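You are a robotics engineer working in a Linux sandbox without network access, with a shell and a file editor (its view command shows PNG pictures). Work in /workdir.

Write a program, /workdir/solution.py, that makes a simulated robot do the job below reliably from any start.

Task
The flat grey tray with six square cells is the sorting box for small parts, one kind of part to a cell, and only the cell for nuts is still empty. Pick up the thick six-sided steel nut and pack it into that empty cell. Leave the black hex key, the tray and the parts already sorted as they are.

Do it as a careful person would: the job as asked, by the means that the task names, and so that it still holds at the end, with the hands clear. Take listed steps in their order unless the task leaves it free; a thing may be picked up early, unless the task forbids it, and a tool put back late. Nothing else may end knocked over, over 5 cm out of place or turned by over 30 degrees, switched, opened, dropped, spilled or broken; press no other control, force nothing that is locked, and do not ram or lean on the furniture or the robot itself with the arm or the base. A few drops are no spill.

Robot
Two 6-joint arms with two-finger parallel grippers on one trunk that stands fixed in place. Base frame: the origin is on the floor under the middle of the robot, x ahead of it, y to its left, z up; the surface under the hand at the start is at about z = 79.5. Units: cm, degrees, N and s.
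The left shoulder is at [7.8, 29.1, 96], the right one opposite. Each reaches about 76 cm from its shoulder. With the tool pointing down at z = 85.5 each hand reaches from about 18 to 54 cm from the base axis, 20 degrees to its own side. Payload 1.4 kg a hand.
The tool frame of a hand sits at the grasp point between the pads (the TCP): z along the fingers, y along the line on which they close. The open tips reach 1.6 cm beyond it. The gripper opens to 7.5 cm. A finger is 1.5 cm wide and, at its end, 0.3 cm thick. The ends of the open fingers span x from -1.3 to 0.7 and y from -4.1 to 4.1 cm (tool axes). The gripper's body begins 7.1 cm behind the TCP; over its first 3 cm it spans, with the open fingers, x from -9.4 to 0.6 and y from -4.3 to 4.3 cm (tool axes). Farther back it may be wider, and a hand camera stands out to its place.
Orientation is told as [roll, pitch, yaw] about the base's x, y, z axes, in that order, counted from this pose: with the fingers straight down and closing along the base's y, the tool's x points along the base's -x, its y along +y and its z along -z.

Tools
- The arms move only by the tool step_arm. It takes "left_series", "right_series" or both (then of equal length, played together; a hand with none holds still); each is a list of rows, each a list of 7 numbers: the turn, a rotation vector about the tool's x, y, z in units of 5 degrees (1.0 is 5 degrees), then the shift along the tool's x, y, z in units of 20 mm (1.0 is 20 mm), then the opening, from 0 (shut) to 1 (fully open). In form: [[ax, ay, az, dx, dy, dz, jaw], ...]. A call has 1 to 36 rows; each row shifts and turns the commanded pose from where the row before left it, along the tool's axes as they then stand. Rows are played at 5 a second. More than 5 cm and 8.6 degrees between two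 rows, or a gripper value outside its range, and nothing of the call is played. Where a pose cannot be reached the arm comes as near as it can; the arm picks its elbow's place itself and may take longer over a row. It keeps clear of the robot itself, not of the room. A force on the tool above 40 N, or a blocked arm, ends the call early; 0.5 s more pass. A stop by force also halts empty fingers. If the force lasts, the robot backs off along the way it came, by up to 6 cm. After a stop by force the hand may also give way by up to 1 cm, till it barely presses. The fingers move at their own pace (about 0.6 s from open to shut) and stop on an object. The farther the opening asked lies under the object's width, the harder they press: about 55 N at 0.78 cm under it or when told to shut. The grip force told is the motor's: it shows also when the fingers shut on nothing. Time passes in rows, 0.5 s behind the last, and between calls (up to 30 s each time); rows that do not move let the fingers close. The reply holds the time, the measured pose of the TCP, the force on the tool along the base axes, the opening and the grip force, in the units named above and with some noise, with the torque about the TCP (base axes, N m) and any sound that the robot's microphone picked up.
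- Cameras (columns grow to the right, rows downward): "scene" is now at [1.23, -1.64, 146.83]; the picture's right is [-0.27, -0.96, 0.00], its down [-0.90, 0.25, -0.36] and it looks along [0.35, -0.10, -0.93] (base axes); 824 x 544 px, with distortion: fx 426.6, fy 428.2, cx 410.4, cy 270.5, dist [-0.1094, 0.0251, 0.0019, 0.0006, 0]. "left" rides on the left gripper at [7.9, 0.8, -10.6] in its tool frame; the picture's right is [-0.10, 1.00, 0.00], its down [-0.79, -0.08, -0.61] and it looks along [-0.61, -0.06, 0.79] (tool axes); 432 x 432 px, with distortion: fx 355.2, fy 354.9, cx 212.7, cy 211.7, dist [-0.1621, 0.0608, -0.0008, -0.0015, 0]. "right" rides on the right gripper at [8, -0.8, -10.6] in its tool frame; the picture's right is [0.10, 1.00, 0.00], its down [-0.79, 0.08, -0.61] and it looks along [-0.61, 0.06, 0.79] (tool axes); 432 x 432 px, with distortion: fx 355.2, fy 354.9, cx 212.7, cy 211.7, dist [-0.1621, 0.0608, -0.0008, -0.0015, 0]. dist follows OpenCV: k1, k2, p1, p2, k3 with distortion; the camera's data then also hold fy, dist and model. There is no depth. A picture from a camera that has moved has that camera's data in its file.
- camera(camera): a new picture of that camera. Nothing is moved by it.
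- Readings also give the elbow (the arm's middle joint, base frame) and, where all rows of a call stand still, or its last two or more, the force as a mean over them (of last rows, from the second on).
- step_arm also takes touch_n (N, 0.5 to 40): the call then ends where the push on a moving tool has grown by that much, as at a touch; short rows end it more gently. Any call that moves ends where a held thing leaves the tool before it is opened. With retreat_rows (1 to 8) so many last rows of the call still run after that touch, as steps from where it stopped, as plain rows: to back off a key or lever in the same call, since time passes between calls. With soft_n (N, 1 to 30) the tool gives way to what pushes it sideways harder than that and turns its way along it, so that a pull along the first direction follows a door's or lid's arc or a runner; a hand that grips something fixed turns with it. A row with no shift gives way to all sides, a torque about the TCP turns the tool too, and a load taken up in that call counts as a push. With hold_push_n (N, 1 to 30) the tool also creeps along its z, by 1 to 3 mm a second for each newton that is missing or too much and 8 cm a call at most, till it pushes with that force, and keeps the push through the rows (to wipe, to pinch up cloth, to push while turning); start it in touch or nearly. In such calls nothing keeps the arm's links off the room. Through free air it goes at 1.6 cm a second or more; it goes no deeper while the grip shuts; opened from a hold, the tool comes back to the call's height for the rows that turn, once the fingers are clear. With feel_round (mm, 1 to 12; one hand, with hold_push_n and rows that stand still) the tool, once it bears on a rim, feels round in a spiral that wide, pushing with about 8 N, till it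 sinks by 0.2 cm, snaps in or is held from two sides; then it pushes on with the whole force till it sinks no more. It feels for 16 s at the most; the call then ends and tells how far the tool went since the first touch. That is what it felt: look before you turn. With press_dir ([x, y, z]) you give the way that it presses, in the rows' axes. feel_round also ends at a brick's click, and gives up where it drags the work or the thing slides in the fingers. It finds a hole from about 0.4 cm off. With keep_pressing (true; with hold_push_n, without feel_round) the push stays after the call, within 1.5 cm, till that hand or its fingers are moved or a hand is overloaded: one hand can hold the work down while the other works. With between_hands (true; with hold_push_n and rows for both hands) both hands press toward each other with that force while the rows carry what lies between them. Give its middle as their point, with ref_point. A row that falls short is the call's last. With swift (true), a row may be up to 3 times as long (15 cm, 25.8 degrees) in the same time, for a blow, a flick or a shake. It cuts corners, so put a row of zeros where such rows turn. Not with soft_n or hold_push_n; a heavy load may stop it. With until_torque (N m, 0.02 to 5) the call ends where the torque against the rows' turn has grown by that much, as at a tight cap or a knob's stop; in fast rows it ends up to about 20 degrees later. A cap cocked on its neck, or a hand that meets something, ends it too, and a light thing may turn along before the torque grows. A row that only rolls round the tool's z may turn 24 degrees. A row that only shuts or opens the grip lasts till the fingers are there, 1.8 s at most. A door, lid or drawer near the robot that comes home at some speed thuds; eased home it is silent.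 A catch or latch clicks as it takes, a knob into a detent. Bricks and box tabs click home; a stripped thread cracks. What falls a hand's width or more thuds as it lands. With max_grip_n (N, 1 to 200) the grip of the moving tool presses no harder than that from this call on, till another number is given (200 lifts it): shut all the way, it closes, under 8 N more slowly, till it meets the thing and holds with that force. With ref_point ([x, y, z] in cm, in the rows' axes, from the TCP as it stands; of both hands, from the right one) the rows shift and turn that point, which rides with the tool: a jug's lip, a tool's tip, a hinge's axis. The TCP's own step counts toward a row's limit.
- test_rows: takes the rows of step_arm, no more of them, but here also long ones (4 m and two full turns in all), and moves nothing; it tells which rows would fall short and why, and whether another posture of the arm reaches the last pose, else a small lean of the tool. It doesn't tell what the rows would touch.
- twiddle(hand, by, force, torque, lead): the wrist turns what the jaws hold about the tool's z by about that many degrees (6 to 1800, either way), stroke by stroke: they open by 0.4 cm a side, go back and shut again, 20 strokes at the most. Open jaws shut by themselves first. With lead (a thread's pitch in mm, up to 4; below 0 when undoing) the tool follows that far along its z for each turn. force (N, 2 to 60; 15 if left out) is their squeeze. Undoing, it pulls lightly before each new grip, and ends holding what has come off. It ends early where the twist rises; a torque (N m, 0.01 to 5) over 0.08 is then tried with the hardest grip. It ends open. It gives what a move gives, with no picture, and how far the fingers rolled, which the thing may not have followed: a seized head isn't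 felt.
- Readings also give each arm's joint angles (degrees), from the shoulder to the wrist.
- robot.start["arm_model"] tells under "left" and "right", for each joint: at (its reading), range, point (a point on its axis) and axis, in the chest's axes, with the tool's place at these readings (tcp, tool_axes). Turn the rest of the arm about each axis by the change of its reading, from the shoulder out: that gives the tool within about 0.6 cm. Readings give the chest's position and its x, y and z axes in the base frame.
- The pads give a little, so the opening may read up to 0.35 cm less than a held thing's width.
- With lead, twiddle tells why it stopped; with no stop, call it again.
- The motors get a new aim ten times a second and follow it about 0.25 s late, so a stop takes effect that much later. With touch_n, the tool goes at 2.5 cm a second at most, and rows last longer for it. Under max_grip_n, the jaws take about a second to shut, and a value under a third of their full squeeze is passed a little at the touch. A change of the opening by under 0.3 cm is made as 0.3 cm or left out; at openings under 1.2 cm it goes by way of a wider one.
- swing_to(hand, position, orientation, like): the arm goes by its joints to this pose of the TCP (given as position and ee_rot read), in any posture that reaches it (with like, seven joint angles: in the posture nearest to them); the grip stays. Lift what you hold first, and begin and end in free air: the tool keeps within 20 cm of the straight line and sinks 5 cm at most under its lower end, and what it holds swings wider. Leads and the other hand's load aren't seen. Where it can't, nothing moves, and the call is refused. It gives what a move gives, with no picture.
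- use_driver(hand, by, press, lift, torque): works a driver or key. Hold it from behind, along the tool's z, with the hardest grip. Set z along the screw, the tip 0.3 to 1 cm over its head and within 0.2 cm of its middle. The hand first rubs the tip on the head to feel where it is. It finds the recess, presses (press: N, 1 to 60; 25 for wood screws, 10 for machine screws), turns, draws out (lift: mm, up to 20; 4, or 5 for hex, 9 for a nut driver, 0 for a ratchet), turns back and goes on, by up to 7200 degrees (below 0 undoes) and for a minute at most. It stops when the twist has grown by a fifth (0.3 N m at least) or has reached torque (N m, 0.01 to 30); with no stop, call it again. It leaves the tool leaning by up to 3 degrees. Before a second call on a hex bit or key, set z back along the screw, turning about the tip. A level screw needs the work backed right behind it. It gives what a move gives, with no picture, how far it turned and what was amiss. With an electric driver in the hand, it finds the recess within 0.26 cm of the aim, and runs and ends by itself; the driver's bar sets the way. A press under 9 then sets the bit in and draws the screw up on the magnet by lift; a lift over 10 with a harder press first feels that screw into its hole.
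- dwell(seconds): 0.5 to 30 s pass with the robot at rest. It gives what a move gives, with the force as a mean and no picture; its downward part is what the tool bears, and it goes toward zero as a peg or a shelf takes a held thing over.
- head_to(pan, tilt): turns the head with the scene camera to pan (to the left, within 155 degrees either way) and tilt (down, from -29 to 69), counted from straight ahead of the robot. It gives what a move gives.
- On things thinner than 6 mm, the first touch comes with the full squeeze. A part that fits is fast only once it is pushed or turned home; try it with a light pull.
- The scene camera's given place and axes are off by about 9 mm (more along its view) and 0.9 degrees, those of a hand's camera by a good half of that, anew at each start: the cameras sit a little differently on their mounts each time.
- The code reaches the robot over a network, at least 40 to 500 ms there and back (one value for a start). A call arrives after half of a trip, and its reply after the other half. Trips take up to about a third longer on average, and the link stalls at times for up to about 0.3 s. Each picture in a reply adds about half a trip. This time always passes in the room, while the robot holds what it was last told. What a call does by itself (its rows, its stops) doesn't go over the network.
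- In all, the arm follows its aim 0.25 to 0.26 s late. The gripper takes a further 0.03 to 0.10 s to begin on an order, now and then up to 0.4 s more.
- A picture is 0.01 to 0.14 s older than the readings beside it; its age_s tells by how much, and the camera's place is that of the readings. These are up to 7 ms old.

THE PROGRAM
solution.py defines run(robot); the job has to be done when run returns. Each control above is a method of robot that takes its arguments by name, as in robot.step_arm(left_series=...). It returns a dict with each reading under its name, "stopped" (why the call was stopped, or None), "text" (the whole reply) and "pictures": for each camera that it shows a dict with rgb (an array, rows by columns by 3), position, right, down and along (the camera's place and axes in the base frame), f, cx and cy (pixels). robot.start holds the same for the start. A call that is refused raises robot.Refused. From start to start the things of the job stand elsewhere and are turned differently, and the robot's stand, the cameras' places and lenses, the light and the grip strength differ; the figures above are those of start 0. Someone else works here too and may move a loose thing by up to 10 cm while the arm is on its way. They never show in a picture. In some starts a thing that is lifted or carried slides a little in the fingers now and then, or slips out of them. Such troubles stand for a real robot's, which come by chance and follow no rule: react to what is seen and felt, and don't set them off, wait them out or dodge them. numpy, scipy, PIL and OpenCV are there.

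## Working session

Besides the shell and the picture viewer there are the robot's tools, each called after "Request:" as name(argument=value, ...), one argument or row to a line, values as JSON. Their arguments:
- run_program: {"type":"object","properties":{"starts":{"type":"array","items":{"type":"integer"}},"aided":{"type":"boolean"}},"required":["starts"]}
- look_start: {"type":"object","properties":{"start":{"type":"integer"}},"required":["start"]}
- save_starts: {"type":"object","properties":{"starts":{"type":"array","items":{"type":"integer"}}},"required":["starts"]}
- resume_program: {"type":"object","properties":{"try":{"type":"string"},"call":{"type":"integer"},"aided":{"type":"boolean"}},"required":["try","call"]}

Start 0 reads:
time_s: 0.0
left_position: [29.3, 15.99, 99.83]
left_ee_rot: [-0.1, -0.2, -0.1]
left_wrist_force: [-0.2, 0.1, 0.2]
left_wrist_torque: [0.0, -0.03, -0.02]
left_width: 7.5
left_grip_force: 0.1
left_joint angles: [26.9, 8.3, 0.0, 91.5, 80.0, 90.0, 26.8]
left_elbow: [11.21, 27.38, 122.1]
right_position: [31.26, -11.91, 99.86]
right_ee_rot: [-0.2, -0.4, 0.2]
right_wrist_force: [-0.3, 0.3, 0.9]
right_wrist_torque: [-0.01, -0.02, -0.01]
right_width: 7.5
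right_grip_force: 0.2
right_joint angles: [31.6, 16.6, 0.0, 81.2, 81.9, 90.4, 31.4]
right_elbow: [14.09, -24.99, 121.29]
chest position: [-0.01, 0.02, 96.0]
chest axes: [[1.0, -0.0002, 0.0], [0.0002, 1.0, 0.0], [0.0, 0.0, 1.0]]
head pan, tilt: [-15.7, 68.8]
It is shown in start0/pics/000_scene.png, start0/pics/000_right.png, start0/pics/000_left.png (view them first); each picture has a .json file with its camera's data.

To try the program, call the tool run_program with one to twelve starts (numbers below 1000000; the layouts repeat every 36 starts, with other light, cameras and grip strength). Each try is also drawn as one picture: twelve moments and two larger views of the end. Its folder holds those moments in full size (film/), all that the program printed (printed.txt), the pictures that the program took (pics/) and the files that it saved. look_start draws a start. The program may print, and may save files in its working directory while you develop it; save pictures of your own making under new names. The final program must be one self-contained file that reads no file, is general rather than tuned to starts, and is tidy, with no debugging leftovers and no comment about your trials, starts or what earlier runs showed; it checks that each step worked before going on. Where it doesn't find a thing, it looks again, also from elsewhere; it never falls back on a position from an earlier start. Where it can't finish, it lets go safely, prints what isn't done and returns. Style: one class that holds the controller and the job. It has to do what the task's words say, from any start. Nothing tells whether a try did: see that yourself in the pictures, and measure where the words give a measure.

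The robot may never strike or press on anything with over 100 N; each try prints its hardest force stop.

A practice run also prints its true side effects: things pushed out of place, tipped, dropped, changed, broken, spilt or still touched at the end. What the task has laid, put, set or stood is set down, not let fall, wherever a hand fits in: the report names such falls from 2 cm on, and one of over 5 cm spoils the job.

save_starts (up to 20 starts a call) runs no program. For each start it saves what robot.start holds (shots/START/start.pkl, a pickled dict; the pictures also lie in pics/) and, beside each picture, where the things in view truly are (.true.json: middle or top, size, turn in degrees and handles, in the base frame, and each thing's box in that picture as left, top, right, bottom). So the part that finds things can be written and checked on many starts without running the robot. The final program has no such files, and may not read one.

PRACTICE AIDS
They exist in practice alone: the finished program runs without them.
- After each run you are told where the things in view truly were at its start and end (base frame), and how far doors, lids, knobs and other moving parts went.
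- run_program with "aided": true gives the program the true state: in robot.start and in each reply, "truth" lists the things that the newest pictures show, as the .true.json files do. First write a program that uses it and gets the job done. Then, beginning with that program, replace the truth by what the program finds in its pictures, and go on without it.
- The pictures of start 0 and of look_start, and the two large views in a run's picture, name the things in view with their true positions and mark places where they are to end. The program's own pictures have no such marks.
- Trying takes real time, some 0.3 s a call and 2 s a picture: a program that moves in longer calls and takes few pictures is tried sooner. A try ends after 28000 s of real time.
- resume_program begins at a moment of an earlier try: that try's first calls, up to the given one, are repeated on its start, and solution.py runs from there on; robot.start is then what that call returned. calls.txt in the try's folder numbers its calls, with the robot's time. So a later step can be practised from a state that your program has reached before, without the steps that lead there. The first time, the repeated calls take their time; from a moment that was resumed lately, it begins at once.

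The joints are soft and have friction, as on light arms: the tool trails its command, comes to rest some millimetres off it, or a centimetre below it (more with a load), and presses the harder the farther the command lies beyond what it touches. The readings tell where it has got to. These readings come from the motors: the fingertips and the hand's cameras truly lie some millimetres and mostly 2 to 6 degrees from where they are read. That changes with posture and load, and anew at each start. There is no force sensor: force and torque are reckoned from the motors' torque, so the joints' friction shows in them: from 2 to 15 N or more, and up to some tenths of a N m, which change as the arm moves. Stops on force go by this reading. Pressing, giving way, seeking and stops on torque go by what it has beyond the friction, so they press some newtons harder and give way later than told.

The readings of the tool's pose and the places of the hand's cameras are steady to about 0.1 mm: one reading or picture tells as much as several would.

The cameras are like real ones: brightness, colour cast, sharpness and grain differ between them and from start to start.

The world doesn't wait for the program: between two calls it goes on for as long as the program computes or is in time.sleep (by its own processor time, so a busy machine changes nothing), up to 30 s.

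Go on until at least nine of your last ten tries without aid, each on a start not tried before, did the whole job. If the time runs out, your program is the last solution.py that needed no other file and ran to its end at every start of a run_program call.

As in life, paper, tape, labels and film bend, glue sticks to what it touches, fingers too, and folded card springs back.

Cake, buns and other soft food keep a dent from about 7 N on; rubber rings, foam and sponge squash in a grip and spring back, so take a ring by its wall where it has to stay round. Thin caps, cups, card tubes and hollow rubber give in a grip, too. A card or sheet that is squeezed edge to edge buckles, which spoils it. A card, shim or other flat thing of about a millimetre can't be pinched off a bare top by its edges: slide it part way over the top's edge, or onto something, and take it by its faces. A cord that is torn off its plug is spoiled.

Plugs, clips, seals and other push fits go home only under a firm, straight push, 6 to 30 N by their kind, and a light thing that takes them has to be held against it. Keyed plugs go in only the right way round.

```bash
cd /workdir; ls -laR . | head -50; cat start0/pics/*.json; nproc; python3 -V; pip list 2>/dev/null
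```

```text
.:
total 16
drwxr-xr-x  4 agent agent 4096 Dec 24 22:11 .
drwxr-xr-x 22 root  root  4096 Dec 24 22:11 ..
drwxr-xr-x  2 agent agent 4096 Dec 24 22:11 pics
drwxr-xr-x  3 agent agent 4096 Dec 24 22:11 start0

./pics:
total 8
drwxr-xr-x 2 agent agent 4096 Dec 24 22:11 .
drwxr-xr-x 4 agent agent 4096 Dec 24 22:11 ..

./start0:
total 12
drwxr-xr-x 3 agent agent 4096 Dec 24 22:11 .
drwxr-xr-x 4 agent agent 4096 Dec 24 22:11 ..
drwxr-xr-x 2 agent agent 4096 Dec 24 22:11 pics

./start0/pics:
total 1028
drwxr-xr-x 2 agent agent   4096 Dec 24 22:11 .
drwxr-xr-x 3 agent agent   4096 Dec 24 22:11 ..
-rw-r--r-- 1 agent agent    277 Jan  1  1970 000_left.json
-rw-r--r-- 1 agent agent 226035 Jan  1  1970 000_left.png
-rw-r--r-- 1 agent agent    277 Jan  1  1970 000_right.json
-rw-r--r-- 1 agent agent 220268 Jan  1  1970 000_right.png
-rw-r--r-- 1 agent agent    273 Jan  1  1970 000_scene.json
-rw-r--r-- 1 agent agent 581155 Jan  1  1970 000_scene.png
{"position": [21.41, 16.78, 110.45], "right": [0.0973, 0.9952, -0.0009], "down": [0.7854, -0.0762, 0.6144], "along": [0.6114, -0.0605, -0.789], "f": 355.2, "cx": 212.7, "cy": 211.7, "fy": 354.9, "dist": [-0.1621, 0.0608, -0.0008, -0.0015, 0], "model": "radial", "age_s": 0.043}{"position": [23.25, -12.74, 110.41], "right": [-0.1021, 0.9947, -0.0044], "down": [0.7822, 0.083, 0.6175], "along": [0.6146, 0.0595, -0.7866], "f": 355.2, "cx": 212.7, "cy": 211.7, "fy": 354.9, "dist": [-0.1621, 0.0608, -0.0008, -0.0015, 0], "model": "radial", "age_s": 0.035}{"position": [1.23, -1.64, 146.83], "right": [-0.2711, -0.9625, 0.0], "down": [-0.8971, 0.2527, -0.3624], "along": [0.3488, -0.0982, -0.932], "f": 426.6, "cx": 410.4, "cy": 270.5, "fy": 428.2, "dist": [-0.1094, 0.0251, 0.0019, 0.0006, 0], "model": "radial", "age_s": 0.033}2
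Python 3.13.15
```

View /workdir/start0/pics/000_scene.png

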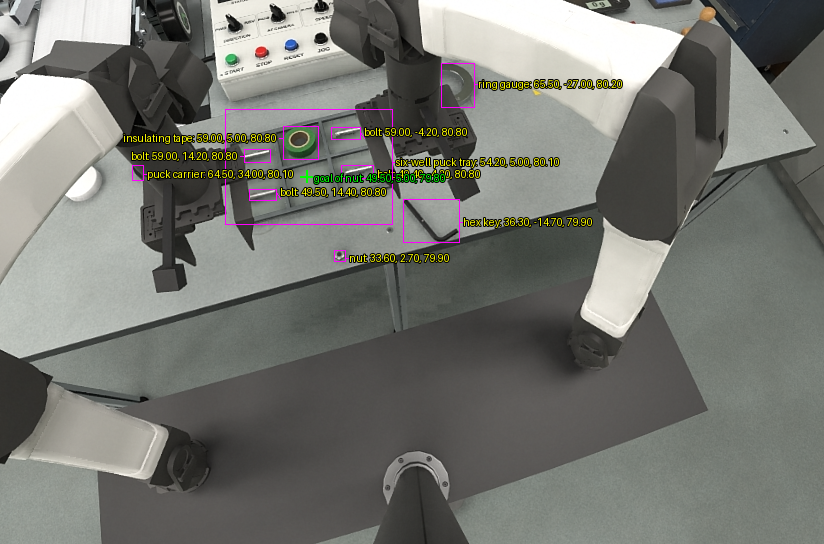

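View /workdir/start0/pics/000_right.png

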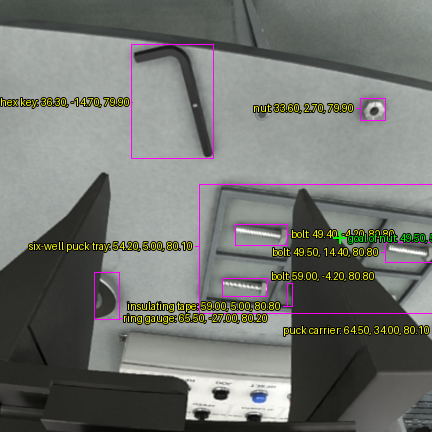

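View /workdir/start0/pics/000_left.png

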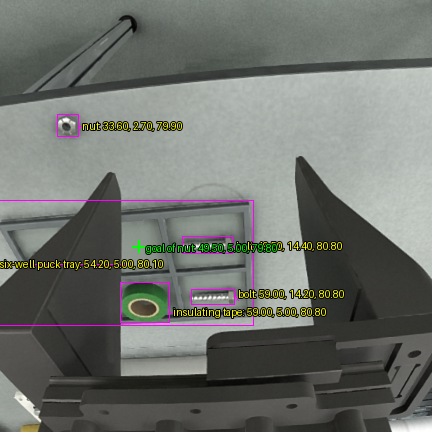

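Request:
save_starts(
  starts=[0,1,2,3,4,5,6,7,8,9,10,11,12,13,14,15,16,17,18,19],
)

```text
shots/0: start.pkl, pics/000_scene.true.json, pics/000_right.true.json, pics/000_left.true.json
shots/1: start.pkl, pics/000_scene.true.json, pics/000_right.true.json, pics/000_left.true.json
shots/2: start.pkl, pics/000_scene.true.json, pics/000_right.true.json, pics/000_left.true.json
shots/3: start.pkl, pics/000_scene.true.json, pics/000_right.true.json, pics/000_left.true.json
shots/4: start.pkl, pics/000_scene.true.json, pics/000_right.true.json, pics/000_left.true.json
shots/5: start.pkl, pics/000_scene.true.json, pics/000_right.true.json, pics/000_left.true.json
shots/6: start.pkl, pics/000_scene.true.json, pics/000_right.true.json, pics/000_left.true.json
shots/7: start.pkl, pics/000_scene.true.json, pics/000_right.true.json, pics/000_left.true.json
shots/8: start.pkl, pics/000_scene.true.json, pics/000_right.true.json, pics/000_left.true.json
shots/9: start.pkl, pics/000_scene.true.json, pics/000_right.true.json, pics/000_left.true.json
shots/10: start.pkl, pics/000_scene.true.json, pics/000_right.true.json, pics/000_left.true.json
shots/11: start.pkl, pics/000_scene.true.json, pics/000_right.true.json, pics/000_left.true.json
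shots/12: start.pkl, pics/000_scene.true.json, pics/000_right.true.json, pics/000_left.true.json
shots/13: start.pkl, pics/000_scene.true.json, pics/000_right.true.json, pics/000_left.true.json
shots/14: start.pkl, pics/000_scene.true.json, pics/000_right.true.json, pics/000_left.true.json
shots/15: start.pkl, pics/000_scene.true.json, pics/000_right.true.json, pics/000_left.true.json
shots/16: start.pkl, pics/000_scene.true.json, pics/000_right.true.json, pics/000_left.true.json
shots/17: start.pkl, pics/000_scene.true.json, pics/000_right.true.json, pics/000_left.true.json
shots/18: start.pkl, pics/000_scene.true.json, pics/000_right.true.json, pics/000_left.true.json
shots/19: start.pkl, pics/000_scene.true.json, pics/000_right.true.json, pics/000_left.true.json
```

```bash
cd /workdir; ls shots shots/0 shots/0/pics; cat shots/0/pics/*scene.true.json; python3 -c "
import pickle
s=pickle.load(open('shots/0/start.pkl','rb'))
for k,v in s.items():
    if k=='pictures':
        for c,p in v.items(): print(c,{a:(b if a!='rgb' else b.shape) for a,b in p.items()})
    else: print(k,v)
import cv2,scipy,numpy; print(cv2.__version__,scipy.__version__,numpy.__version__)
"
```

```text
shots:
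0
1
10
11
12
13
14
15
16
17
18
19
2
3
4
5
6
7
8
9

shots/0:
pics
start.pkl

shots/0/pics:
000_left.json
000_left.png
000_left.true.json
000_right.json
000_right.png
000_right.true.json
000_scene.json
000_scene.png
000_scene.true.json
{"time_s": 0.0, "things": [{"name": "nut", "centre": [33.6, 2.7, 79.9], "size": [1.9, 1.6, 0.8], "yaw": 46.0, "tilt": 0, "foot_top_z": [79.5, 80.3], "box": [334, 250, 345, 261]}, {"name": "middle front tray well", "top": [49.5, 5.0, 79.8], "size": [8.6, 8.6], "yaw": -90.0}, {"name": "hex key", "centre": [36.3, -14.7, 79.9], "size": [10.8, 4.4, 0.8], "yaw": -161.0, "tilt": 0, "foot_top_z": [79.5, 80.3], "handles": [[36.7, -12.7, 79.9]], "box": [403, 199, 459, 242]}, {"name": "bolt", "centre": [49.4, -4.2, 80.8], "size": [5.8, 2.0, 1.7], "yaw": -90.0, "tilt": 0, "foot_top_z": [79.9, 81.6], "box": [341, 165, 373, 178]}, {"name": "bolt", "centre": [49.5, 14.4, 80.8], "size": [5.8, 2.0, 1.7], "yaw": -90.0, "tilt": 0, "foot_top_z": [79.9, 81.6], "box": [249, 189, 276, 200]}, {"name": "six-well puck tray", "centre": [54.2, 5.0, 80.1], "size": [29.0, 20.0, 1.2], "yaw": -90.0, "tilt": 0, "foot_top_z": [79.5, 80.7], "box": [225, 109, 392, 224]}, {"name": "bolt", "centre": [59.0, -4.2, 80.8], "size": [5.8, 2.0, 1.7], "yaw": -90.0, "tilt": 0, "foot_top_z": [79.9, 81.6], "box": [331, 127, 360, 139]}, {"name": "bolt", "centre": [59.0, 14.2, 80.8], "size": [5.8, 2.0, 1.7], "yaw": -90.0, "tilt": 0, "foot_top_z": [79.9, 81.6], "box": [244, 149, 270, 162]}, {"name": "insulating tape", "centre": [59.0, 5.0, 80.8], "size": [6.2, 6.2, 1.9], "yaw": -90.0, "tilt": 0, "foot_top_z": [79.9, 81.8], "box": [283, 126, 318, 159]}, {"name": "ring gauge", "centre": [65.5, -27.0, 80.2], "size": [12.0, 12.0, 1.4], "yaw": -90.0, "tilt": 0, "foot_top_z": [79.5, 80.9], "box": [441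, 63, 474, 107]}, {"name": "puck carrier", "centre": [64.5, 34.0, 80.1], "size": [10.0, 10.0, 1.3], "yaw": -90.0, "tilt": 0, "foot_top_z": [79.5, 80.8], "box": [132, 165, 143, 180]}]}stopped None
text time_s: 0.0
left_position: [29.3, 15.99, 99.83]
left_ee_rot: [-0.1, -0.2, -0.1]
left_wrist_force: [-0.2, 0.1, 0.2]
left_wrist_torque: [0.0, -0.03, -0.02]
left_width: 7.5
left_grip_force: 0.1
left_joint angles: [26.9, 8.3, 0.0, 91.5, 80.0, 90.0, 26.8]
left_elbow: [11.21, 27.38, 122.1]
right_position: [31.26, -11.91, 99.86]
right_ee_rot: [-0.2, -0.4, 0.2]
right_wrist_force: [-0.3, 0.3, 0.9]
right_wrist_torque: [-0.01, -0.02, -0.01]
right_width: 7.5
right_grip_force: 0.2
right_joint angles: [31.6, 16.6, 0.0, 81.2, 81.9, 90.4, 31.4]
right_elbow: [14.09, -24.99, 121.29]
chest position: [-0.01, 0.02, 96.0]
chest axes: [[1.0, -0.0002, 0.0], [0.0002, 1.0, 0.0], [0.0, 0.0, 1.0]]
head pan, tilt: [-15.7, 68.8]
time_s 0.0
left_position [29.3, 15.99, 99.83]
left_ee_rot [-0.1, -0.2, -0.1]
left_wrist_force [-0.2, 0.1, 0.2]
left_wrist_torque [0.0, -0.03, -0.02]
left_width 7.5
left_grip_force 0.1
left_joint angles [26.9, 8.3, 0.0, 91.5, 80.0, 90.0, 26.8]
left_elbow [11.21, 27.38, 122.1]
right_position [31.26, -11.91, 99.86]
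right_ee_rot [-0.2, -0.4, 0.2]
right_wrist_force [-0.3, 0.3, 0.9]
right_wrist_torque [-0.01, -0.02, -0.01]
right_width 7.5
right_grip_force 0.2
right_joint angles [31.6, 16.6, 0.0, 81.2, 81.9, 90.4, 31.4]
right_elbow [14.09, -24.99, 121.29]
chest position [-0.01, 0.02, 96.0]
chest axes [[1.0, -0.0002, 0.0], [0.0002, 1.0, 0.0], [0.0, 0.0, 1.0]]
head pan, tilt [-15.7, 68.8]
scene {'position': array([  1.23,  -1.64, 146.83]), 'right': array([-0.2711, -0.9625,  0.    ]), 'down': array([-0.8971,  0.2527, -0.3624]), 'along': array([ 0.3488, -0.0982, -0.932 ]), 'f': 426.6, 'cx': 410.4, 'cy': 270.5, 'fy': 428.2, 'dist': array([-0.1094,  0.0251,  0.0019,  0.0006,  0.    ]), 'model': 'radial', 'age_s': 0.033, 'rgb': (544, 824, 3)}
right {'position': array([ 23.25, -12.74, 110.41]), 'right': array([-0.1021,  0.9947, -0.0044]), 'down': array([0.7822, 0.083 , 0.6175]), 'along': array([ 0.6146,  0.0595, -0.7866]), 'f': 355.2, 'cx': 212.7, 'cy': 211.7, 'fy': 354.9, 'dist': array([-0.1621,  0.0608, -0.0008, -0.0015,  0.    ]), 'model': 'radial', 'age_s': 0.035, 'rgb': (432, 432, 3)}
left {'position': array([ 21.41,  16.78, 110.45]), 'right': array([ 9.730e-02,  9.952e-01, -9.000e-04]), 'down': array([ 0.7854, -0.0762,  0.6144]), 'along': array([ 0.6114, -0.0605, -0.789 ]), 'f': 355.2, 'cx': 212.7, 'cy': 211.7, 'fy': 354.9, 'dist': array([-0.1621,  0.0608, -0.0008, -0.0015,  0.    ]), 'model': 'radial', 'age_s': 0.043, 'rgb': (432, 432, 3)}
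arm_model {'left': {'at': [26.86, 8.26, 0.0, 91.54, 80.02, 90.03, 26.79], 'range': [[-148.0, 173.0], [-88.0, 118.0], [0.0, 0.0], [2.0, 175.0], [-88.0, 88.0], [2.0, 178.0], [-118.0, 118.0]], 'point': [[6.0, 30.0, -4.09], [7.78, 29.09, 0.0], [7.78, 29.09, 0.0], [11.17, 27.38, 26.13], [33.62, 16.01, 27.87], [37.16, 14.22, 20.48], [33.65, 16.0, 16.94]], 'axis': [[0.0, 0.0, -1.0], [0.4517, 0.8921, 0.0], [0.0, 0.0, 0.0], [0.4517, 0.8921, 0.0], [0.4517, 0.8921, 0.0], [0.8921, -0.4517, 0.0031], [-0.003, 0.0009, 1.0]], 'slides': [False, False, False, False, False, False, False], 'tcp': [29.29, 15.99, 3.83], 'tool_axes': [[-1.0, 0.0011, -0.003], [0.0011, 1.0, -0.0009], [0.003, -0.0009, -1.0]]}, 'right': {'at': [31.59, 16.63, 0.0, 81.17, 81.93, 90.4, 31.41], 'range': [[-148.0, 173.0], [-88.0, 118.0], [0.0, 0.0], [2.0, 175.0], [-88.0, 88.0], [2.0, 178.0], [-118.0, 118.0]], 'point': [[6.0, -30.0, -4.09], [7.7, -28.95, 0.0], [7.7, -28.95, 0.0], [14.14, -24.99, 25.3], [35.51, -11.85, 27.91], [38.9, -9.76, 20.53], [35.57, -11.85, 16.98]], 'axis': [[0.0, 0.0, 1.0], [-0.5239, 0.8518, 0.0], [0.0, 0.0, 0.0], [-0.5239, 0.8518, 0.0], [-0.5239, 0.8518, 0.0], [-0.8518, -0.5239, -0.0046], [0.0076, -0.0035, -1.0]], 'slides': [False, False, False, False, False, False, False], 'tcp': [31.27, -11.91, 3.85], 'tool_axes': [[-1.0, -0.0031, -0.0076], [-0.0031, 1.0, -0.0036], [0.0076, -0.0035, -1.0]]}}
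4.12.0 1.16.1 2.3.5
```

Request:
save_starts(
  starts=[20,21,22,23,24,25,26,27,28,29,30,31,32,33,34,35,36,37,38,39],
)

```text
shots/20: start.pkl, pics/000_scene.true.json, pics/000_right.true.json, pics/000_left.true.json
shots/21: start.pkl, pics/000_scene.true.json, pics/000_right.true.json, pics/000_left.true.json
shots/22: start.pkl, pics/000_scene.true.json, pics/000_right.true.json, pics/000_left.true.json
shots/23: start.pkl, pics/000_scene.true.json, pics/000_right.true.json, pics/000_left.true.json
shots/24: start.pkl, pics/000_scene.true.json, pics/000_right.true.json, pics/000_left.true.json
shots/25: start.pkl, pics/000_scene.true.json, pics/000_right.true.json, pics/000_left.true.json
shots/26: start.pkl, pics/000_scene.true.json, pics/000_right.true.json, pics/000_left.true.json
shots/27: start.pkl, pics/000_scene.true.json, pics/000_right.true.json, pics/000_left.true.json
shots/28: start.pkl, pics/000_scene.true.json, pics/000_right.true.json, pics/000_left.true.json
shots/29: start.pkl, pics/000_scene.true.json, pics/000_right.true.json, pics/000_left.true.json
shots/30: start.pkl, pics/000_scene.true.json, pics/000_right.true.json, pics/000_left.true.json
shots/31: start.pkl, pics/000_scene.true.json, pics/000_right.true.json, pics/000_left.true.json
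shots/32: start.pkl, pics/000_scene.true.json, pics/000_right.true.json, pics/000_left.true.json
shots/33: start.pkl, pics/000_scene.true.json, pics/000_right.true.json, pics/000_left.true.json
shots/34: start.pkl, pics/000_scene.true.json, pics/000_right.true.json, pics/000_left.true.json
shots/35: start.pkl, pics/000_scene.true.json, pics/000_right.true.json, pics/000_left.true.json
shots/36: start.pkl, pics/000_scene.true.json, pics/000_right.true.json, pics/000_left.true.json
shots/37: start.pkl, pics/000_scene.true.json, pics/000_right.true.json, pics/000_left.true.json
shots/38: start.pkl, pics/000_scene.true.json, pics/000_right.true.json, pics/000_left.true.json
shots/39: start.pkl, pics/000_scene.true.json, pics/000_right.true.json, pics/000_left.true.json
```

```bash
cd /workdir; cat > ls_truth.py <<'E'
import json,pickle,sys,os
for i in sorted(int(d) for d in os.listdir('shots')):
    s=pickle.load(open(f'shots/{i}/start.pkl','rb'))
    th={}
    for c in('scene','left','right'):
        for t in json.load(open(f'shots/{i}/pics/000_{c}.true.json'))['things']:
            th.setdefault((t['name'],tuple(t.get('centre',t.get('top')))),t)
    print(i,'L',s['left_position'],'R',s['right_position'],s['head pan, tilt'],s['chest position'])
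    for (n,c),t in th.items():
        print('     ',n,c,t['size'],t['yaw'])
E
python3 ls_truth.py | head -150
```

```text
0 L [29.3, 15.99, 99.83] R [31.26, -11.91, 99.86] [-15.7, 68.8] [-0.01, 0.02, 96.0]
      nut (33.6, 2.7, 79.9) [1.9, 1.6, 0.8] 46.0
      middle front tray well (49.5, 5.0, 79.8) [8.6, 8.6] -90.0
      hex key (36.3, -14.7, 79.9) [10.8, 4.4, 0.8] -161.0
      bolt (49.4, -4.2, 80.8) [5.8, 2.0, 1.7] -90.0
      bolt (49.5, 14.4, 80.8) [5.8, 2.0, 1.7] -90.0
      six-well puck tray (54.2, 5.0, 80.1) [29.0, 20.0, 1.2] -90.0
      bolt (59.0, -4.2, 80.8) [5.8, 2.0, 1.7] -90.0
      bolt (59.0, 14.2, 80.8) [5.8, 2.0, 1.7] -90.0
      insulating tape (59.0, 5.0, 80.8) [6.2, 6.2, 1.9] -90.0
      ring gauge (65.5, -27.0, 80.2) [12.0, 12.0, 1.4] -90.0
      puck carrier (64.5, 34.0, 80.1) [10.0, 10.0, 1.3] -90.0
1 L [33.1, 25.4, 99.85] R [26.96, -5.09, 99.9] [11.4, 54.2] [-0.0, 0.01, 96.0]
      nut (40.4, 14.6, 79.9) [1.9, 1.6, 0.8] 2.0
      middle front tray well (52.8, 0.0, 79.8) [8.6, 8.6] -90.0
      hex key (41.3, -5.8, 79.9) [10.8, 4.4, 0.8] 68.0
      bolt (52.8, 9.4, 80.8) [5.8, 2.0, 1.7] -90.0
      bolt (52.7, -9.2, 80.8) [5.8, 2.0, 1.7] -90.0
      six-well puck tray (57.5, 0.0, 80.1) [29.0, 20.0, 1.2] -90.0
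      bolt (62.3, 9.2, 80.8) [5.8, 2.0, 1.7] -90.0
      bolt (62.3, -9.2, 80.8) [5.8, 2.0, 1.7] -90.0
      insulating tape (62.3, 0.0, 80.8) [6.2, 6.2, 1.9] -90.0
      puck carrier (69.5, 29.0, 80.1) [10.0, 10.0, 1.3] -90.0
2 L [30.12, 14.12, 99.87] R [30.83, -12.61, 99.9] [15.1, 52.1] [-0.0, 0.0, 95.99]
      nut (42.7, 3.2, 79.9) [1.9, 1.6, 0.8] -79.0
      middle front tray well (50.7, 5.0, 79.8) [8.6, 8.6] -90.0
      hex key (38.4, -5.0, 79.9) [10.8, 4.4, 0.8] -90.0
      bolt (50.7, 14.4, 80.8) [5.8, 2.0, 1.7] -90.0
      bolt (50.6, -4.2, 80.8) [5.8, 2.0, 1.7] -90.0
      six-well puck tray (55.4, 5.0, 80.1) [29.0, 20.0, 1.2] -90.0
      bolt (60.2, 14.2, 80.8) [5.8, 2.0, 1.7] -90.0
      bolt (60.2, -4.2, 80.8) [5.8, 2.0, 1.7] -90.0
      insulating tape (60.2, 5.0, 80.8) [6.2, 6.2, 1.9] -90.0
3 L [30.56, 13.38, 99.88] R [25.92, -8.7, 99.85] [4.5, 48.3] [-0.02, 0.01, 95.99]
      nut (44.2, 4.9, 79.9) [1.9, 1.6, 0.8] 144.0
      middle front tray well (58.9, 0.0, 79.8) [8.6, 8.6] -90.0
      hex key (44.8, -8.3, 79.9) [10.8, 4.4, 0.8] -70.0
      bolt (58.9, 9.4, 80.8) [5.8, 2.0, 1.7] -90.0
      bolt (58.8, -9.2, 80.8) [5.8, 2.0, 1.7] -90.0
      six-well puck tray (63.6, 0.0, 80.1) [29.0, 20.0, 1.2] -90.0
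      bolt (68.4, 9.2, 80.8) [5.8, 2.0, 1.7] -90.0
      insulating tape (68.4, 0.0, 80.8) [6.2, 6.2, 1.9] -90.0
4 L [30.86, 12.54, 99.89] R [30.79, -12.55, 99.88] [-15.0, 61.0] [-0.01, -0.0, 96.02]
      nut (39.1, 1.4, 79.9) [1.9, 1.6, 0.8] 38.0
      middle front tray well (60.3, -4.2, 79.8) [8.6, 8.6] -90.0
      hex key (39.5, -21.8, 79.9) [10.8, 4.4, 0.8] -115.0
      bolt (60.2, -13.4, 80.8) [5.8, 2.0, 1.7] -90.0
      bolt (60.3, 5.2, 80.8) [5.8, 2.0, 1.7] -90.0
      six-well puck tray (65.0, -4.2, 80.1) [29.0, 20.0, 1.2] -90.0
      bolt (69.8, -13.4, 80.8) [5.8, 2.0, 1.7] -90.0
      bolt (69.8, 5.0, 80.8) [5.8, 2.0, 1.7] -90.0
      insulating tape (69.8, -4.2, 80.8) [6.2, 6.2, 1.9] -90.0
5 L [29.73, 15.29, 99.83] R [26.07, -8.25, 99.87] [-27.3, 53.1] [0.0, 0.0, 96.0]
      nut (39.9, 10.6, 79.9) [1.9, 1.6, 0.8] 49.0
      middle front tray well (51.8, -5.0, 79.8) [8.6, 8.6] -90.0
      hex key (40.5, -17.0, 79.9) [10.8, 4.4, 0.8] -110.0
      bolt (51.8, 4.4, 80.8) [5.8, 2.0, 1.7] -90.0
      bolt (51.7, -14.2, 80.8) [5.8, 2.0, 1.7] -90.0
      six-well puck tray (56.5, -5.0, 80.1) [29.0, 20.0, 1.2] -90.0
      bolt (61.3, 4.2, 80.8) [5.8, 2.0, 1.7] -90.0
      insulating tape (61.3, -5.0, 80.8) [6.2, 6.2, 1.9] -90.0
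      bolt (61.3, -14.2, 80.8) [5.8, 2.0, 1.7] -90.0
6 L [30.67, 13.1, 99.96] R [30.22, -14.56, 100.2] [-21.7, 56.0] [0.01, 0.01, 96.01]
      nut (51.1, 5.6, 79.9) [1.9, 1.6, 0.8] -165.0
      middle front tray well (60.3, -10.9, 79.8) [8.6, 8.6] -90.0
      hex key (47.5, -13.4, 79.9) [10.8, 4.4, 0.8] -165.0
      bolt (60.2, -20.1, 80.8) [5.8, 2.0, 1.7] -90.0
      bolt (60.3, -1.5, 80.8) [5.8, 2.0, 1.7] -90.0
      six-well puck tray (65.0, -10.9, 80.1) [29.0, 20.0, 1.2] -90.0
      insulating tape (69.8, -10.9, 80.8) [6.2, 6.2, 1.9] -90.0
      puck carrier (69.5, 24.0, 80.1) [10.0, 10.0, 1.3] -90.0
      bolt (69.8, -20.1, 80.8) [5.8, 2.0, 1.7] -90.0
7 L [27.69, 44.14, 99.7] R [28.86, -16.85, 99.86] [-3.6, 60.6] [0.01, -0.0, 96.01]
      nut (44.9, 1.9, 79.9) [1.9, 1.6, 0.8] 148.0
      middle front tray well (65.3, -12.7, 79.8) [8.6, 8.6] -90.0
      hex key (51.2, -33.5, 79.9) [10.8, 4.4, 0.8] -172.0
      bolt (65.2, -21.9, 80.8) [5.8, 2.0, 1.7] -90.0
      bolt (65.3, -3.3, 80.8) [5.8, 2.0, 1.7] -90.0
8 L [29.05, 16.65, 99.83] R [26.3, -6.99, 99.85] [7.7, 44.6] [0.01, -0.02, 96.0]
      nut (43.5, 9.7, 79.9) [1.9, 1.6, 0.8] 101.0
      middle front tray well (65.3, -4.1, 79.8) [8.6, 8.6] -90.0
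      hex key (44.8, -13.7, 79.9) [10.8, 4.4, 0.8] -75.0
      bolt (65.3, 5.3, 80.8) [5.8, 2.0, 1.7] -90.0
      bolt (65.2, -13.3, 80.8) [5.8, 2.0, 1.7] -90.0
9 L [26.08, 8.2, 99.84] R [30.23, -14.0, 99.84] [-13.3, 46.5] [-0.0, 0.0, 96.0]
      nut (45.6, 0.3, 79.9) [1.9, 1.6, 0.8] -23.0
      middle front tray well (55.5, -5.0, 79.8) [8.6, 8.6] -90.0
      hex key (43.2, -15.0, 79.9) [10.8, 4.4, 0.8] -90.0
      bolt (55.4, -14.2, 80.8) [5.8, 2.0, 1.7] -90.0
      bolt (55.5, 4.4, 80.8) [5.8, 2.0, 1.7] -90.0
      six-well puck tray (60.2, -5.0, 80.1) [29.0, 20.0, 1.2] -90.0
      bolt (65.0, -14.2, 80.8) [5.8, 2.0, 1.7] -90.0
      insulating tape (65.0, -5.0, 80.8) [6.2, 6.2, 1.9] -90.0
      bolt (65.0, 4.2, 80.8) [5.8, 2.0, 1.7] -90.0
10 L [29.38, 16.0, 99.83] R [25.82, -8.6, 99.82] [-17.6, 50.9] [0.01, -0.01, 96.02]
      nut (40.4, -1.3, 79.9) [1.9, 1.6, 0.8] -146.0
      middle front tray well (55.3, 1.2, 79.8) [8.6, 8.6] -90.0
      hex key (49.7, -21.3, 79.9) [10.8, 4.4, 0.8] 81.0
      bolt (55.3, 10.6, 80.8) [5.8, 2.0, 1.7] -90.0
      bolt (55.2, -8.0, 80.8) [5.8, 2.0, 1.7] -90.0
      six-well puck tray (60.0, 1.2, 80.1) [29.0, 20.0, 1.2] -90.0
      bolt (64.8, 10.4, 80.8) [5.8, 2.0, 1.7] -90.0
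      puck carrier (64.5, 24.0, 80.1) [10.0, 10.0, 1.3] -90.0
      insulating tape (64.8, 1.2, 80.8) [6.2, 6.2, 1.9] -90.0
      bolt (64.8, -8.0, 80.8) [5.8, 2.0, 1.7] -90.0
11 L [26.6, 6.76, 99.95] R [28.74, -16.89, 99.89] [-19.9, 57.3] [-0.0, -0.01, 96.0]
      nut (52.5, -4.2, 79.9) [1.9, 1.6, 0.8] -158.0
      middle front tray well (60.3, -6.3, 79.8) [8.6, 8.6] -90.0
      hex key (45.8, -25.0, 79.9) [10.8, 4.4, 0.8] -82.0
      bolt (60.2, -15.5, 80.8) [5.8, 2.0, 1.7] -90.0
      bolt (60.3, 3.1, 80.8) [5.8, 2.0, 1.7] -90.0
      six-well puck tray (65.0, -6.3, 80.1) [29.0, 20.0, 1.2] -90.0
12 L [26.42, 6.51, 99.91] R [29.77, -14.84, 99.86] [-39.9, 55.0] [-0.01, 0.0, 95.99]
      nut (47.9, -2.0, 79.9) [1.9, 1.6, 0.8] -50.0
      middle front tray well (65.3, -12.6, 79.8) [8.6, 8.6] -90.0
      hex key (46.5, -31.3, 79.9) [10.8, 4.4, 0.8] -148.0
      bolt (65.2, -21.8, 80.8) [5.8, 2.0, 1.7] -90.0
      bolt (65.3, -3.2, 80.8) [5.8, 2.0, 1.7] -90.0
      six-well puck tray (70.0, -12.6, 80.1) [29.0, 20.0, 1.2] -90.0
13 L [29.02, 16.22, 103.11] R [26.45, -6.85, 102.44] [10.8, 66.1] [0.0, -0.01, 96.02]
      nut (47.0, 14.0, 79.9) [1.9, 1.6, 0.8] -28.0
      middle front tray well (55.3, -0.9, 79.8) [8.6, 8.6] -90.0
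      hex key (40.2, -6.5, 79.9) [10.8, 4.4, 0.8] -37.0
      bolt (55.3, 8.5, 80.8) [5.8, 2.0, 1.7] -90.0
      bolt (55.2, -10.1, 80.8) [5.8, 2.0, 1.7] -90.0
      six-well puck tray (60.0, -0.9, 80.1) [29.0, 20.0, 1.2] -90.0
      bolt (64.8, 8.3, 80.8) [5.8, 2.0, 1.7] -90.0
      bolt (64.8, -10.1, 80.8) [5.8, 2.0, 1.7] -90.0
      insulating tape (64.8, -0.9, 80.8) [6.2, 6.2, 1.9] -90.0
14 L [30.76, 12.33, 99.89] R [26.32, -7.63, 99.85] [6.0, 57.6] [-0.01, 0.0, 96.0]
      nut (43.4, 8.3, 79.9) [1.9, 1.6, 0.8] 165.0
      middle front tray well (60.3, -3.6, 79.8) [8.6, 8.6] -90.0
      hex key (55.1, -26.1, 79.9) [10.8, 4.4, 0.8] -24.0
      bolt (60.3, 5.8, 80.8) [5.8, 2.0, 1.7] -90.0
      bolt (60.2, -12.8, 80.8) [5.8, 2.0, 1.7] -90.0
      six-well puck tray (65.0, -3.6, 80.1) [29.0, 20.0, 1.2] -90.0
      bolt (69.8, 5.6, 80.8) [5.8, 2.0, 1.7] -90.0
15 L [29.45, 15.84, 99.83] R [26.39, -6.11, 99.81] [6.9, 55.1] [-0.01, -0.0, 96.0]
      nut (44.3, 5.2, 79.9) [1.9, 1.6, 0.8] 58.0
      middle front tray well (55.3, 5.0, 79.8) [8.6, 8.6] -90.0
      hex key (45.5, -11.9, 79.9) [10.8, 4.4, 0.8] -87.0
      bolt (55.3, 14.4, 80.8) [5.8, 2.0, 1.7] -90.0
      bolt (55.2, -4.2, 80.8) [5.8, 2.0, 1.7] -90.0
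      six-well puck tray (60.0, 5.0, 80.1) [29.0, 20.0, 1.2] -90.0
      bolt (64.8, 14.2, 80.8) [5.8, 2.0, 1.7] -90.0
      insulating tape (64.8, 5.0, 80.8) [6.2, 6.2, 1.9] -90.0
      bolt (64.8, -4.2, 80.8) [5.8, 2.0, 1.7] -90.0
16 L [30.25, 25.27, 99.84] R [27.19, -3.53, 99.96] [14.0, 59.3] [-0.0, 0.0, 96.01]
      nut (39.5, 16.8, 79.9) [1.9, 1.6, 0.8] 130.0
      middle front tray well (60.3, 3.3, 79.8) [8.6, 8.6] -90.0
```

```bash
cd /workdir; cat > ls_truth.py <<'E'
import json,pickle,sys,os
for i in sorted(int(d) for d in os.listdir('shots')):
    s=pickle.load(open(f'shots/{i}/start.pkl','rb'))
    th={}
    for c in('scene','left','right'):
        for t in json.load(open(f'shots/{i}/pics/000_{c}.true.json'))['things']:
            th.setdefault(t['name'],t)
    g=lambda n:(th[n].get('centre',th[n].get('top'))[:2],th[n]['yaw']) if n in th else None
    wells=[n for n in th if 'well' in n and 'six' not in n]
    print(i,'L',[round(v) for v in s['left_position']],'R',[round(v) for v in s['right_position']],'nut',g('nut'),th['nut']['size'] if 'nut' in th else '','key',g('hex key'),[(w[:12],g(w)) for w in wells],[n for n in th if n not in wells+['nut','hex key','bolt','insulating tape','six-well puck tray']])
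E
python3 ls_truth.py
python3 - <<'E'
import cv2,numpy as np
for k in range(3):
    ims=[cv2.resize(cv2.imread(f'/workdir/shots/{i}/pics/000_scene.png'),(618,408),interpolation=cv2.INTER_AREA) for i in range(12*k,12*k+12)]
    for j,im in enumerate(ims): cv2.putText(im,str(12*k+j),(5,400),0,1,(0,0,255),2)
    cv2.imwrite(f'/tmp/m{k}.png',np.vstack([np.hstack(ims[r*3:r*3+3]) for r in range(4)]))
E
```

```text
0 L [29, 16, 100] R [31, -12, 100] nut ([33.6, 2.7], 46.0) [1.9, 1.6, 0.8] key ([36.3, -14.7], -161.0) [('middle front', ([49.5, 5.0], -90.0))] ['ring gauge', 'puck carrier']
1 L [33, 25, 100] R [27, -5, 100] nut ([40.4, 14.6], 2.0) [1.9, 1.6, 0.8] key ([41.3, -5.8], 68.0) [('middle front', ([52.8, 0.0], -90.0))] ['puck carrier']
2 L [30, 14, 100] R [31, -13, 100] nut ([42.7, 3.2], -79.0) [1.9, 1.6, 0.8] key ([38.4, -5.0], -90.0) [('middle front', ([50.7, 5.0], -90.0))] []
3 L [31, 13, 100] R [26, -9, 100] nut ([44.2, 4.9], 144.0) [1.9, 1.6, 0.8] key ([44.8, -8.3], -70.0) [('middle front', ([58.9, 0.0], -90.0))] []
4 L [31, 13, 100] R [31, -13, 100] nut ([39.1, 1.4], 38.0) [1.9, 1.6, 0.8] key ([39.5, -21.8], -115.0) [('middle front', ([60.3, -4.2], -90.0))] []
5 L [30, 15, 100] R [26, -8, 100] nut ([39.9, 10.6], 49.0) [1.9, 1.6, 0.8] key ([40.5, -17.0], -110.0) [('middle front', ([51.8, -5.0], -90.0))] []
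6 L [31, 13, 100] R [30, -15, 100] nut ([51.1, 5.6], -165.0) [1.9, 1.6, 0.8] key ([47.5, -13.4], -165.0) [('middle front', ([60.3, -10.9], -90.0))] ['puck carrier']
7 L [28, 44, 100] R [29, -17, 100] nut ([44.9, 1.9], 148.0) [1.9, 1.6, 0.8] key ([51.2, -33.5], -172.0) [('middle front', ([65.3, -12.7], -90.0))] []
8 L [29, 17, 100] R [26, -7, 100] nut ([43.5, 9.7], 101.0) [1.9, 1.6, 0.8] key ([44.8, -13.7], -75.0) [('middle front', ([65.3, -4.1], -90.0))] []
9 L [26, 8, 100] R [30, -14, 100] nut ([45.6, 0.3], -23.0) [1.9, 1.6, 0.8] key ([43.2, -15.0], -90.0) [('middle front', ([55.5, -5.0], -90.0))] []
10 L [29, 16, 100] R [26, -9, 100] nut ([40.4, -1.3], -146.0) [1.9, 1.6, 0.8] key ([49.7, -21.3], 81.0) [('middle front', ([55.3, 1.2], -90.0))] ['puck carrier']
11 L [27, 7, 100] R [29, -17, 100] nut ([52.5, -4.2], -158.0) [1.9, 1.6, 0.8] key ([45.8, -25.0], -82.0) [('middle front', ([60.3, -6.3], -90.0))] []
12 L [26, 7, 100] R [30, -15, 100] nut ([47.9, -2.0], -50.0) [1.9, 1.6, 0.8] key ([46.5, -31.3], -148.0) [('middle front', ([65.3, -12.6], -90.0))] []
13 L [29, 16, 103] R [26, -7, 102] nut ([47.0, 14.0], -28.0) [1.9, 1.6, 0.8] key ([40.2, -6.5], -37.0) [('middle front', ([55.3, -0.9], -90.0))] []
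14 L [31, 12, 100] R [26, -8, 100] nut ([43.4, 8.3], 165.0) [1.9, 1.6, 0.8] key ([55.1, -26.1], -24.0) [('middle front', ([60.3, -3.6], -90.0))] []
15 L [29, 16, 100] R [26, -6, 100] nut ([44.3, 5.2], 58.0) [1.9, 1.6, 0.8] key ([45.5, -11.9], -87.0) [('middle front', ([55.3, 5.0], -90.0))] []
16 L [30, 25, 100] R [27, -4, 100] nut ([39.5, 16.8], 130.0) [1.9, 1.6, 0.8] key ([47.0, -17.5], -160.0) [('middle front', ([60.3, 3.3], -90.0))] ['puck carrier']
17 L [26, 10, 103] R [30, -13, 100] nut ([49.9, 2.8], -3.0) [1.9, 1.6, 0.8] key ([45.3, -13.7], -99.0) [('middle front', ([60.1, 0.0], -90.0))] ['ring gauge']
18 L [27, 6, 100] R [29, -16, 100] nut ([39.9, -4.5], -149.0) [1.9, 1.6, 0.8] key ([57.5, -30.8], 177.0) [('middle front', ([60.3, -11.3], -90.0))] []
19 L [32, 23, 100] R [27, -3, 100] nut ([45.1, 18.2], 108.0) [1.9, 1.6, 0.8] key ([45.4, 2.3], -9.0) [('middle front', ([61.2, 5.0], -90.0))] []
20 L [28, 18, 100] R [26, -9, 100] nut ([43.2, 11.5], -73.0) [1.9, 1.6, 0.8] key ([45.7, -22.6], -76.0) [('middle front', ([56.2, -5.0], -90.0))] []
21 L [29, 16, 100] R [31, -13, 100] nut ([41.8, 4.3], -166.0) [1.9, 1.6, 0.8] key ([39.5, -22.2], -15.0) [('middle front', ([50.4, 0.0], -90.0))] ['puck carrier', 'ring gauge']
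22 L [31, 24, 100] R [26, -8, 100] nut ([42.6, 9.3], -166.0) [1.9, 1.6, 0.8] key ([46.3, -12.9], -97.0) [('middle front', ([57.6, 5.0], -90.0))] []
23 L [31, 13, 100] R [31, -13, 100] nut ([42.8, -0.9], -9.0) [1.9, 1.6, 0.8] key ([41.8, -11.9], -125.0) [('middle front', ([55.7, 0.0], -90.0))] []
24 L [29, 16, 102] R [25, -10, 103] nut ([35.9, 6.9], -75.0) [1.9, 1.6, 0.8] key ([35.0, -19.6], -80.0) [('middle front', ([49.5, 0.0], -90.0))] ['puck carrier']
25 L [31, 25, 103] R [27, -4, 100] nut ([55.8, 19.4], 179.0) [1.9, 1.6, 0.8] key ([55.6, -14.1], -97.0) [('middle front', ([65.3, 4.8], -90.0))] []
26 L [33, 22, 100] R [26, -9, 100] nut ([46.6, 15.4], -39.0) [1.9, 1.6, 0.8] key ([49.0, -8.3], 119.0) [('middle front', ([60.4, 0.0], -90.0))] []
27 L [24, 48, 103] R [27, -6, 100] nut ([38.3, 8.9], 153.0) [1.9, 1.6, 0.8] key ([34.2, -10.6], 103.0) [('middle front', ([46.2, 0.0], -90.0))] []
28 L [29, 17, 100] R [31, -12, 100] nut ([40.5, 13.2], 94.0) [1.9, 1.6, 0.8] key ([43.2, 4.0], 108.0) [('middle front', ([55.1, 0.0], -90.0))] []
29 L [30, 15, 100] R [26, -8, 100] nut ([39.2, 12.7], 89.0) [1.9, 1.6, 0.8] key ([35.0, -10.0], -144.0) [('middle front', ([47.4, -5.0], -90.0))] ['puck carrier']
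30 L [29, 16, 100] R [30, -14, 100] nut ([38.3, 0.0], -46.0) [1.9, 1.6, 0.8] key ([45.3, -12.4], 121.0) [('middle front', ([60.3, 4.3], -90.0))] []
31 L [30, 14, 100] R [26, -8, 100] nut ([42.9, 0.5], 20.0) [1.9, 1.6, 0.8] key ([47.5, -5.4], -11.0) [('middle front', ([65.3, 6.2], -90.0))] []
32 L [27, 6, 100] R [29, -16, 100] nut ([39.4, -13.3], -28.0) [1.9, 1.6, 0.8] key ([40.4, -22.0], 103.0) [('middle front', ([51.2, -5.0], -90.0))] []
33 L [29, 17, 100] R [27, -4, 100] nut ([40.9, 15.5], -116.0) [1.9, 1.6, 0.8] key ([42.6, -11.0], 79.0) [('middle front', ([53.2, 0.0], -90.0))] []
34 L [28, 18, 100] R [26, -9, 100] nut ([46.6, 14.0], 160.0) [1.9, 1.6, 0.8] key ([41.4, -26.8], -91.0) [('middle front', ([60.3, -5.2], -90.0))] []
35 L [29, 17, 100] R [26, -7, 102] nut ([46.4, 14.1], 44.0) [1.9, 1.6, 0.8] key ([46.6, -10.4], 130.0) [('middle front', ([60.3, 0.3], -90.0))] []
36 L [28, 18, 100] R [26, -7, 100] nut ([33.6, 2.7], 46.0) [1.9, 1.6, 0.8] key ([36.3, -14.7], -161.0) [('middle front', ([49.5, 5.0], -90.0))] ['puck carrier']
37 L [27, 20, 103] R [27, -5, 100] nut ([40.4, 14.6], 2.0) [1.9, 1.6, 0.8] key ([41.3, -5.8], 68.0) [('middle front', ([52.8, 0.0], -90.0))] []
38 L [30, 14, 102] R [31, -13, 100] nut ([42.7, 3.2], -79.0) [1.9, 1.6, 0.8] key ([38.4, -5.0], -90.0) [('middle front', ([50.7, 5.0], -90.0))] []
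39 L [28, 17, 100] R [31, -12, 100] nut ([44.2, 4.9], 144.0) [1.9, 1.6, 0.8] key ([44.8, -8.3], -70.0) [('middle front', ([58.9, 0.0], -90.0))] []
```

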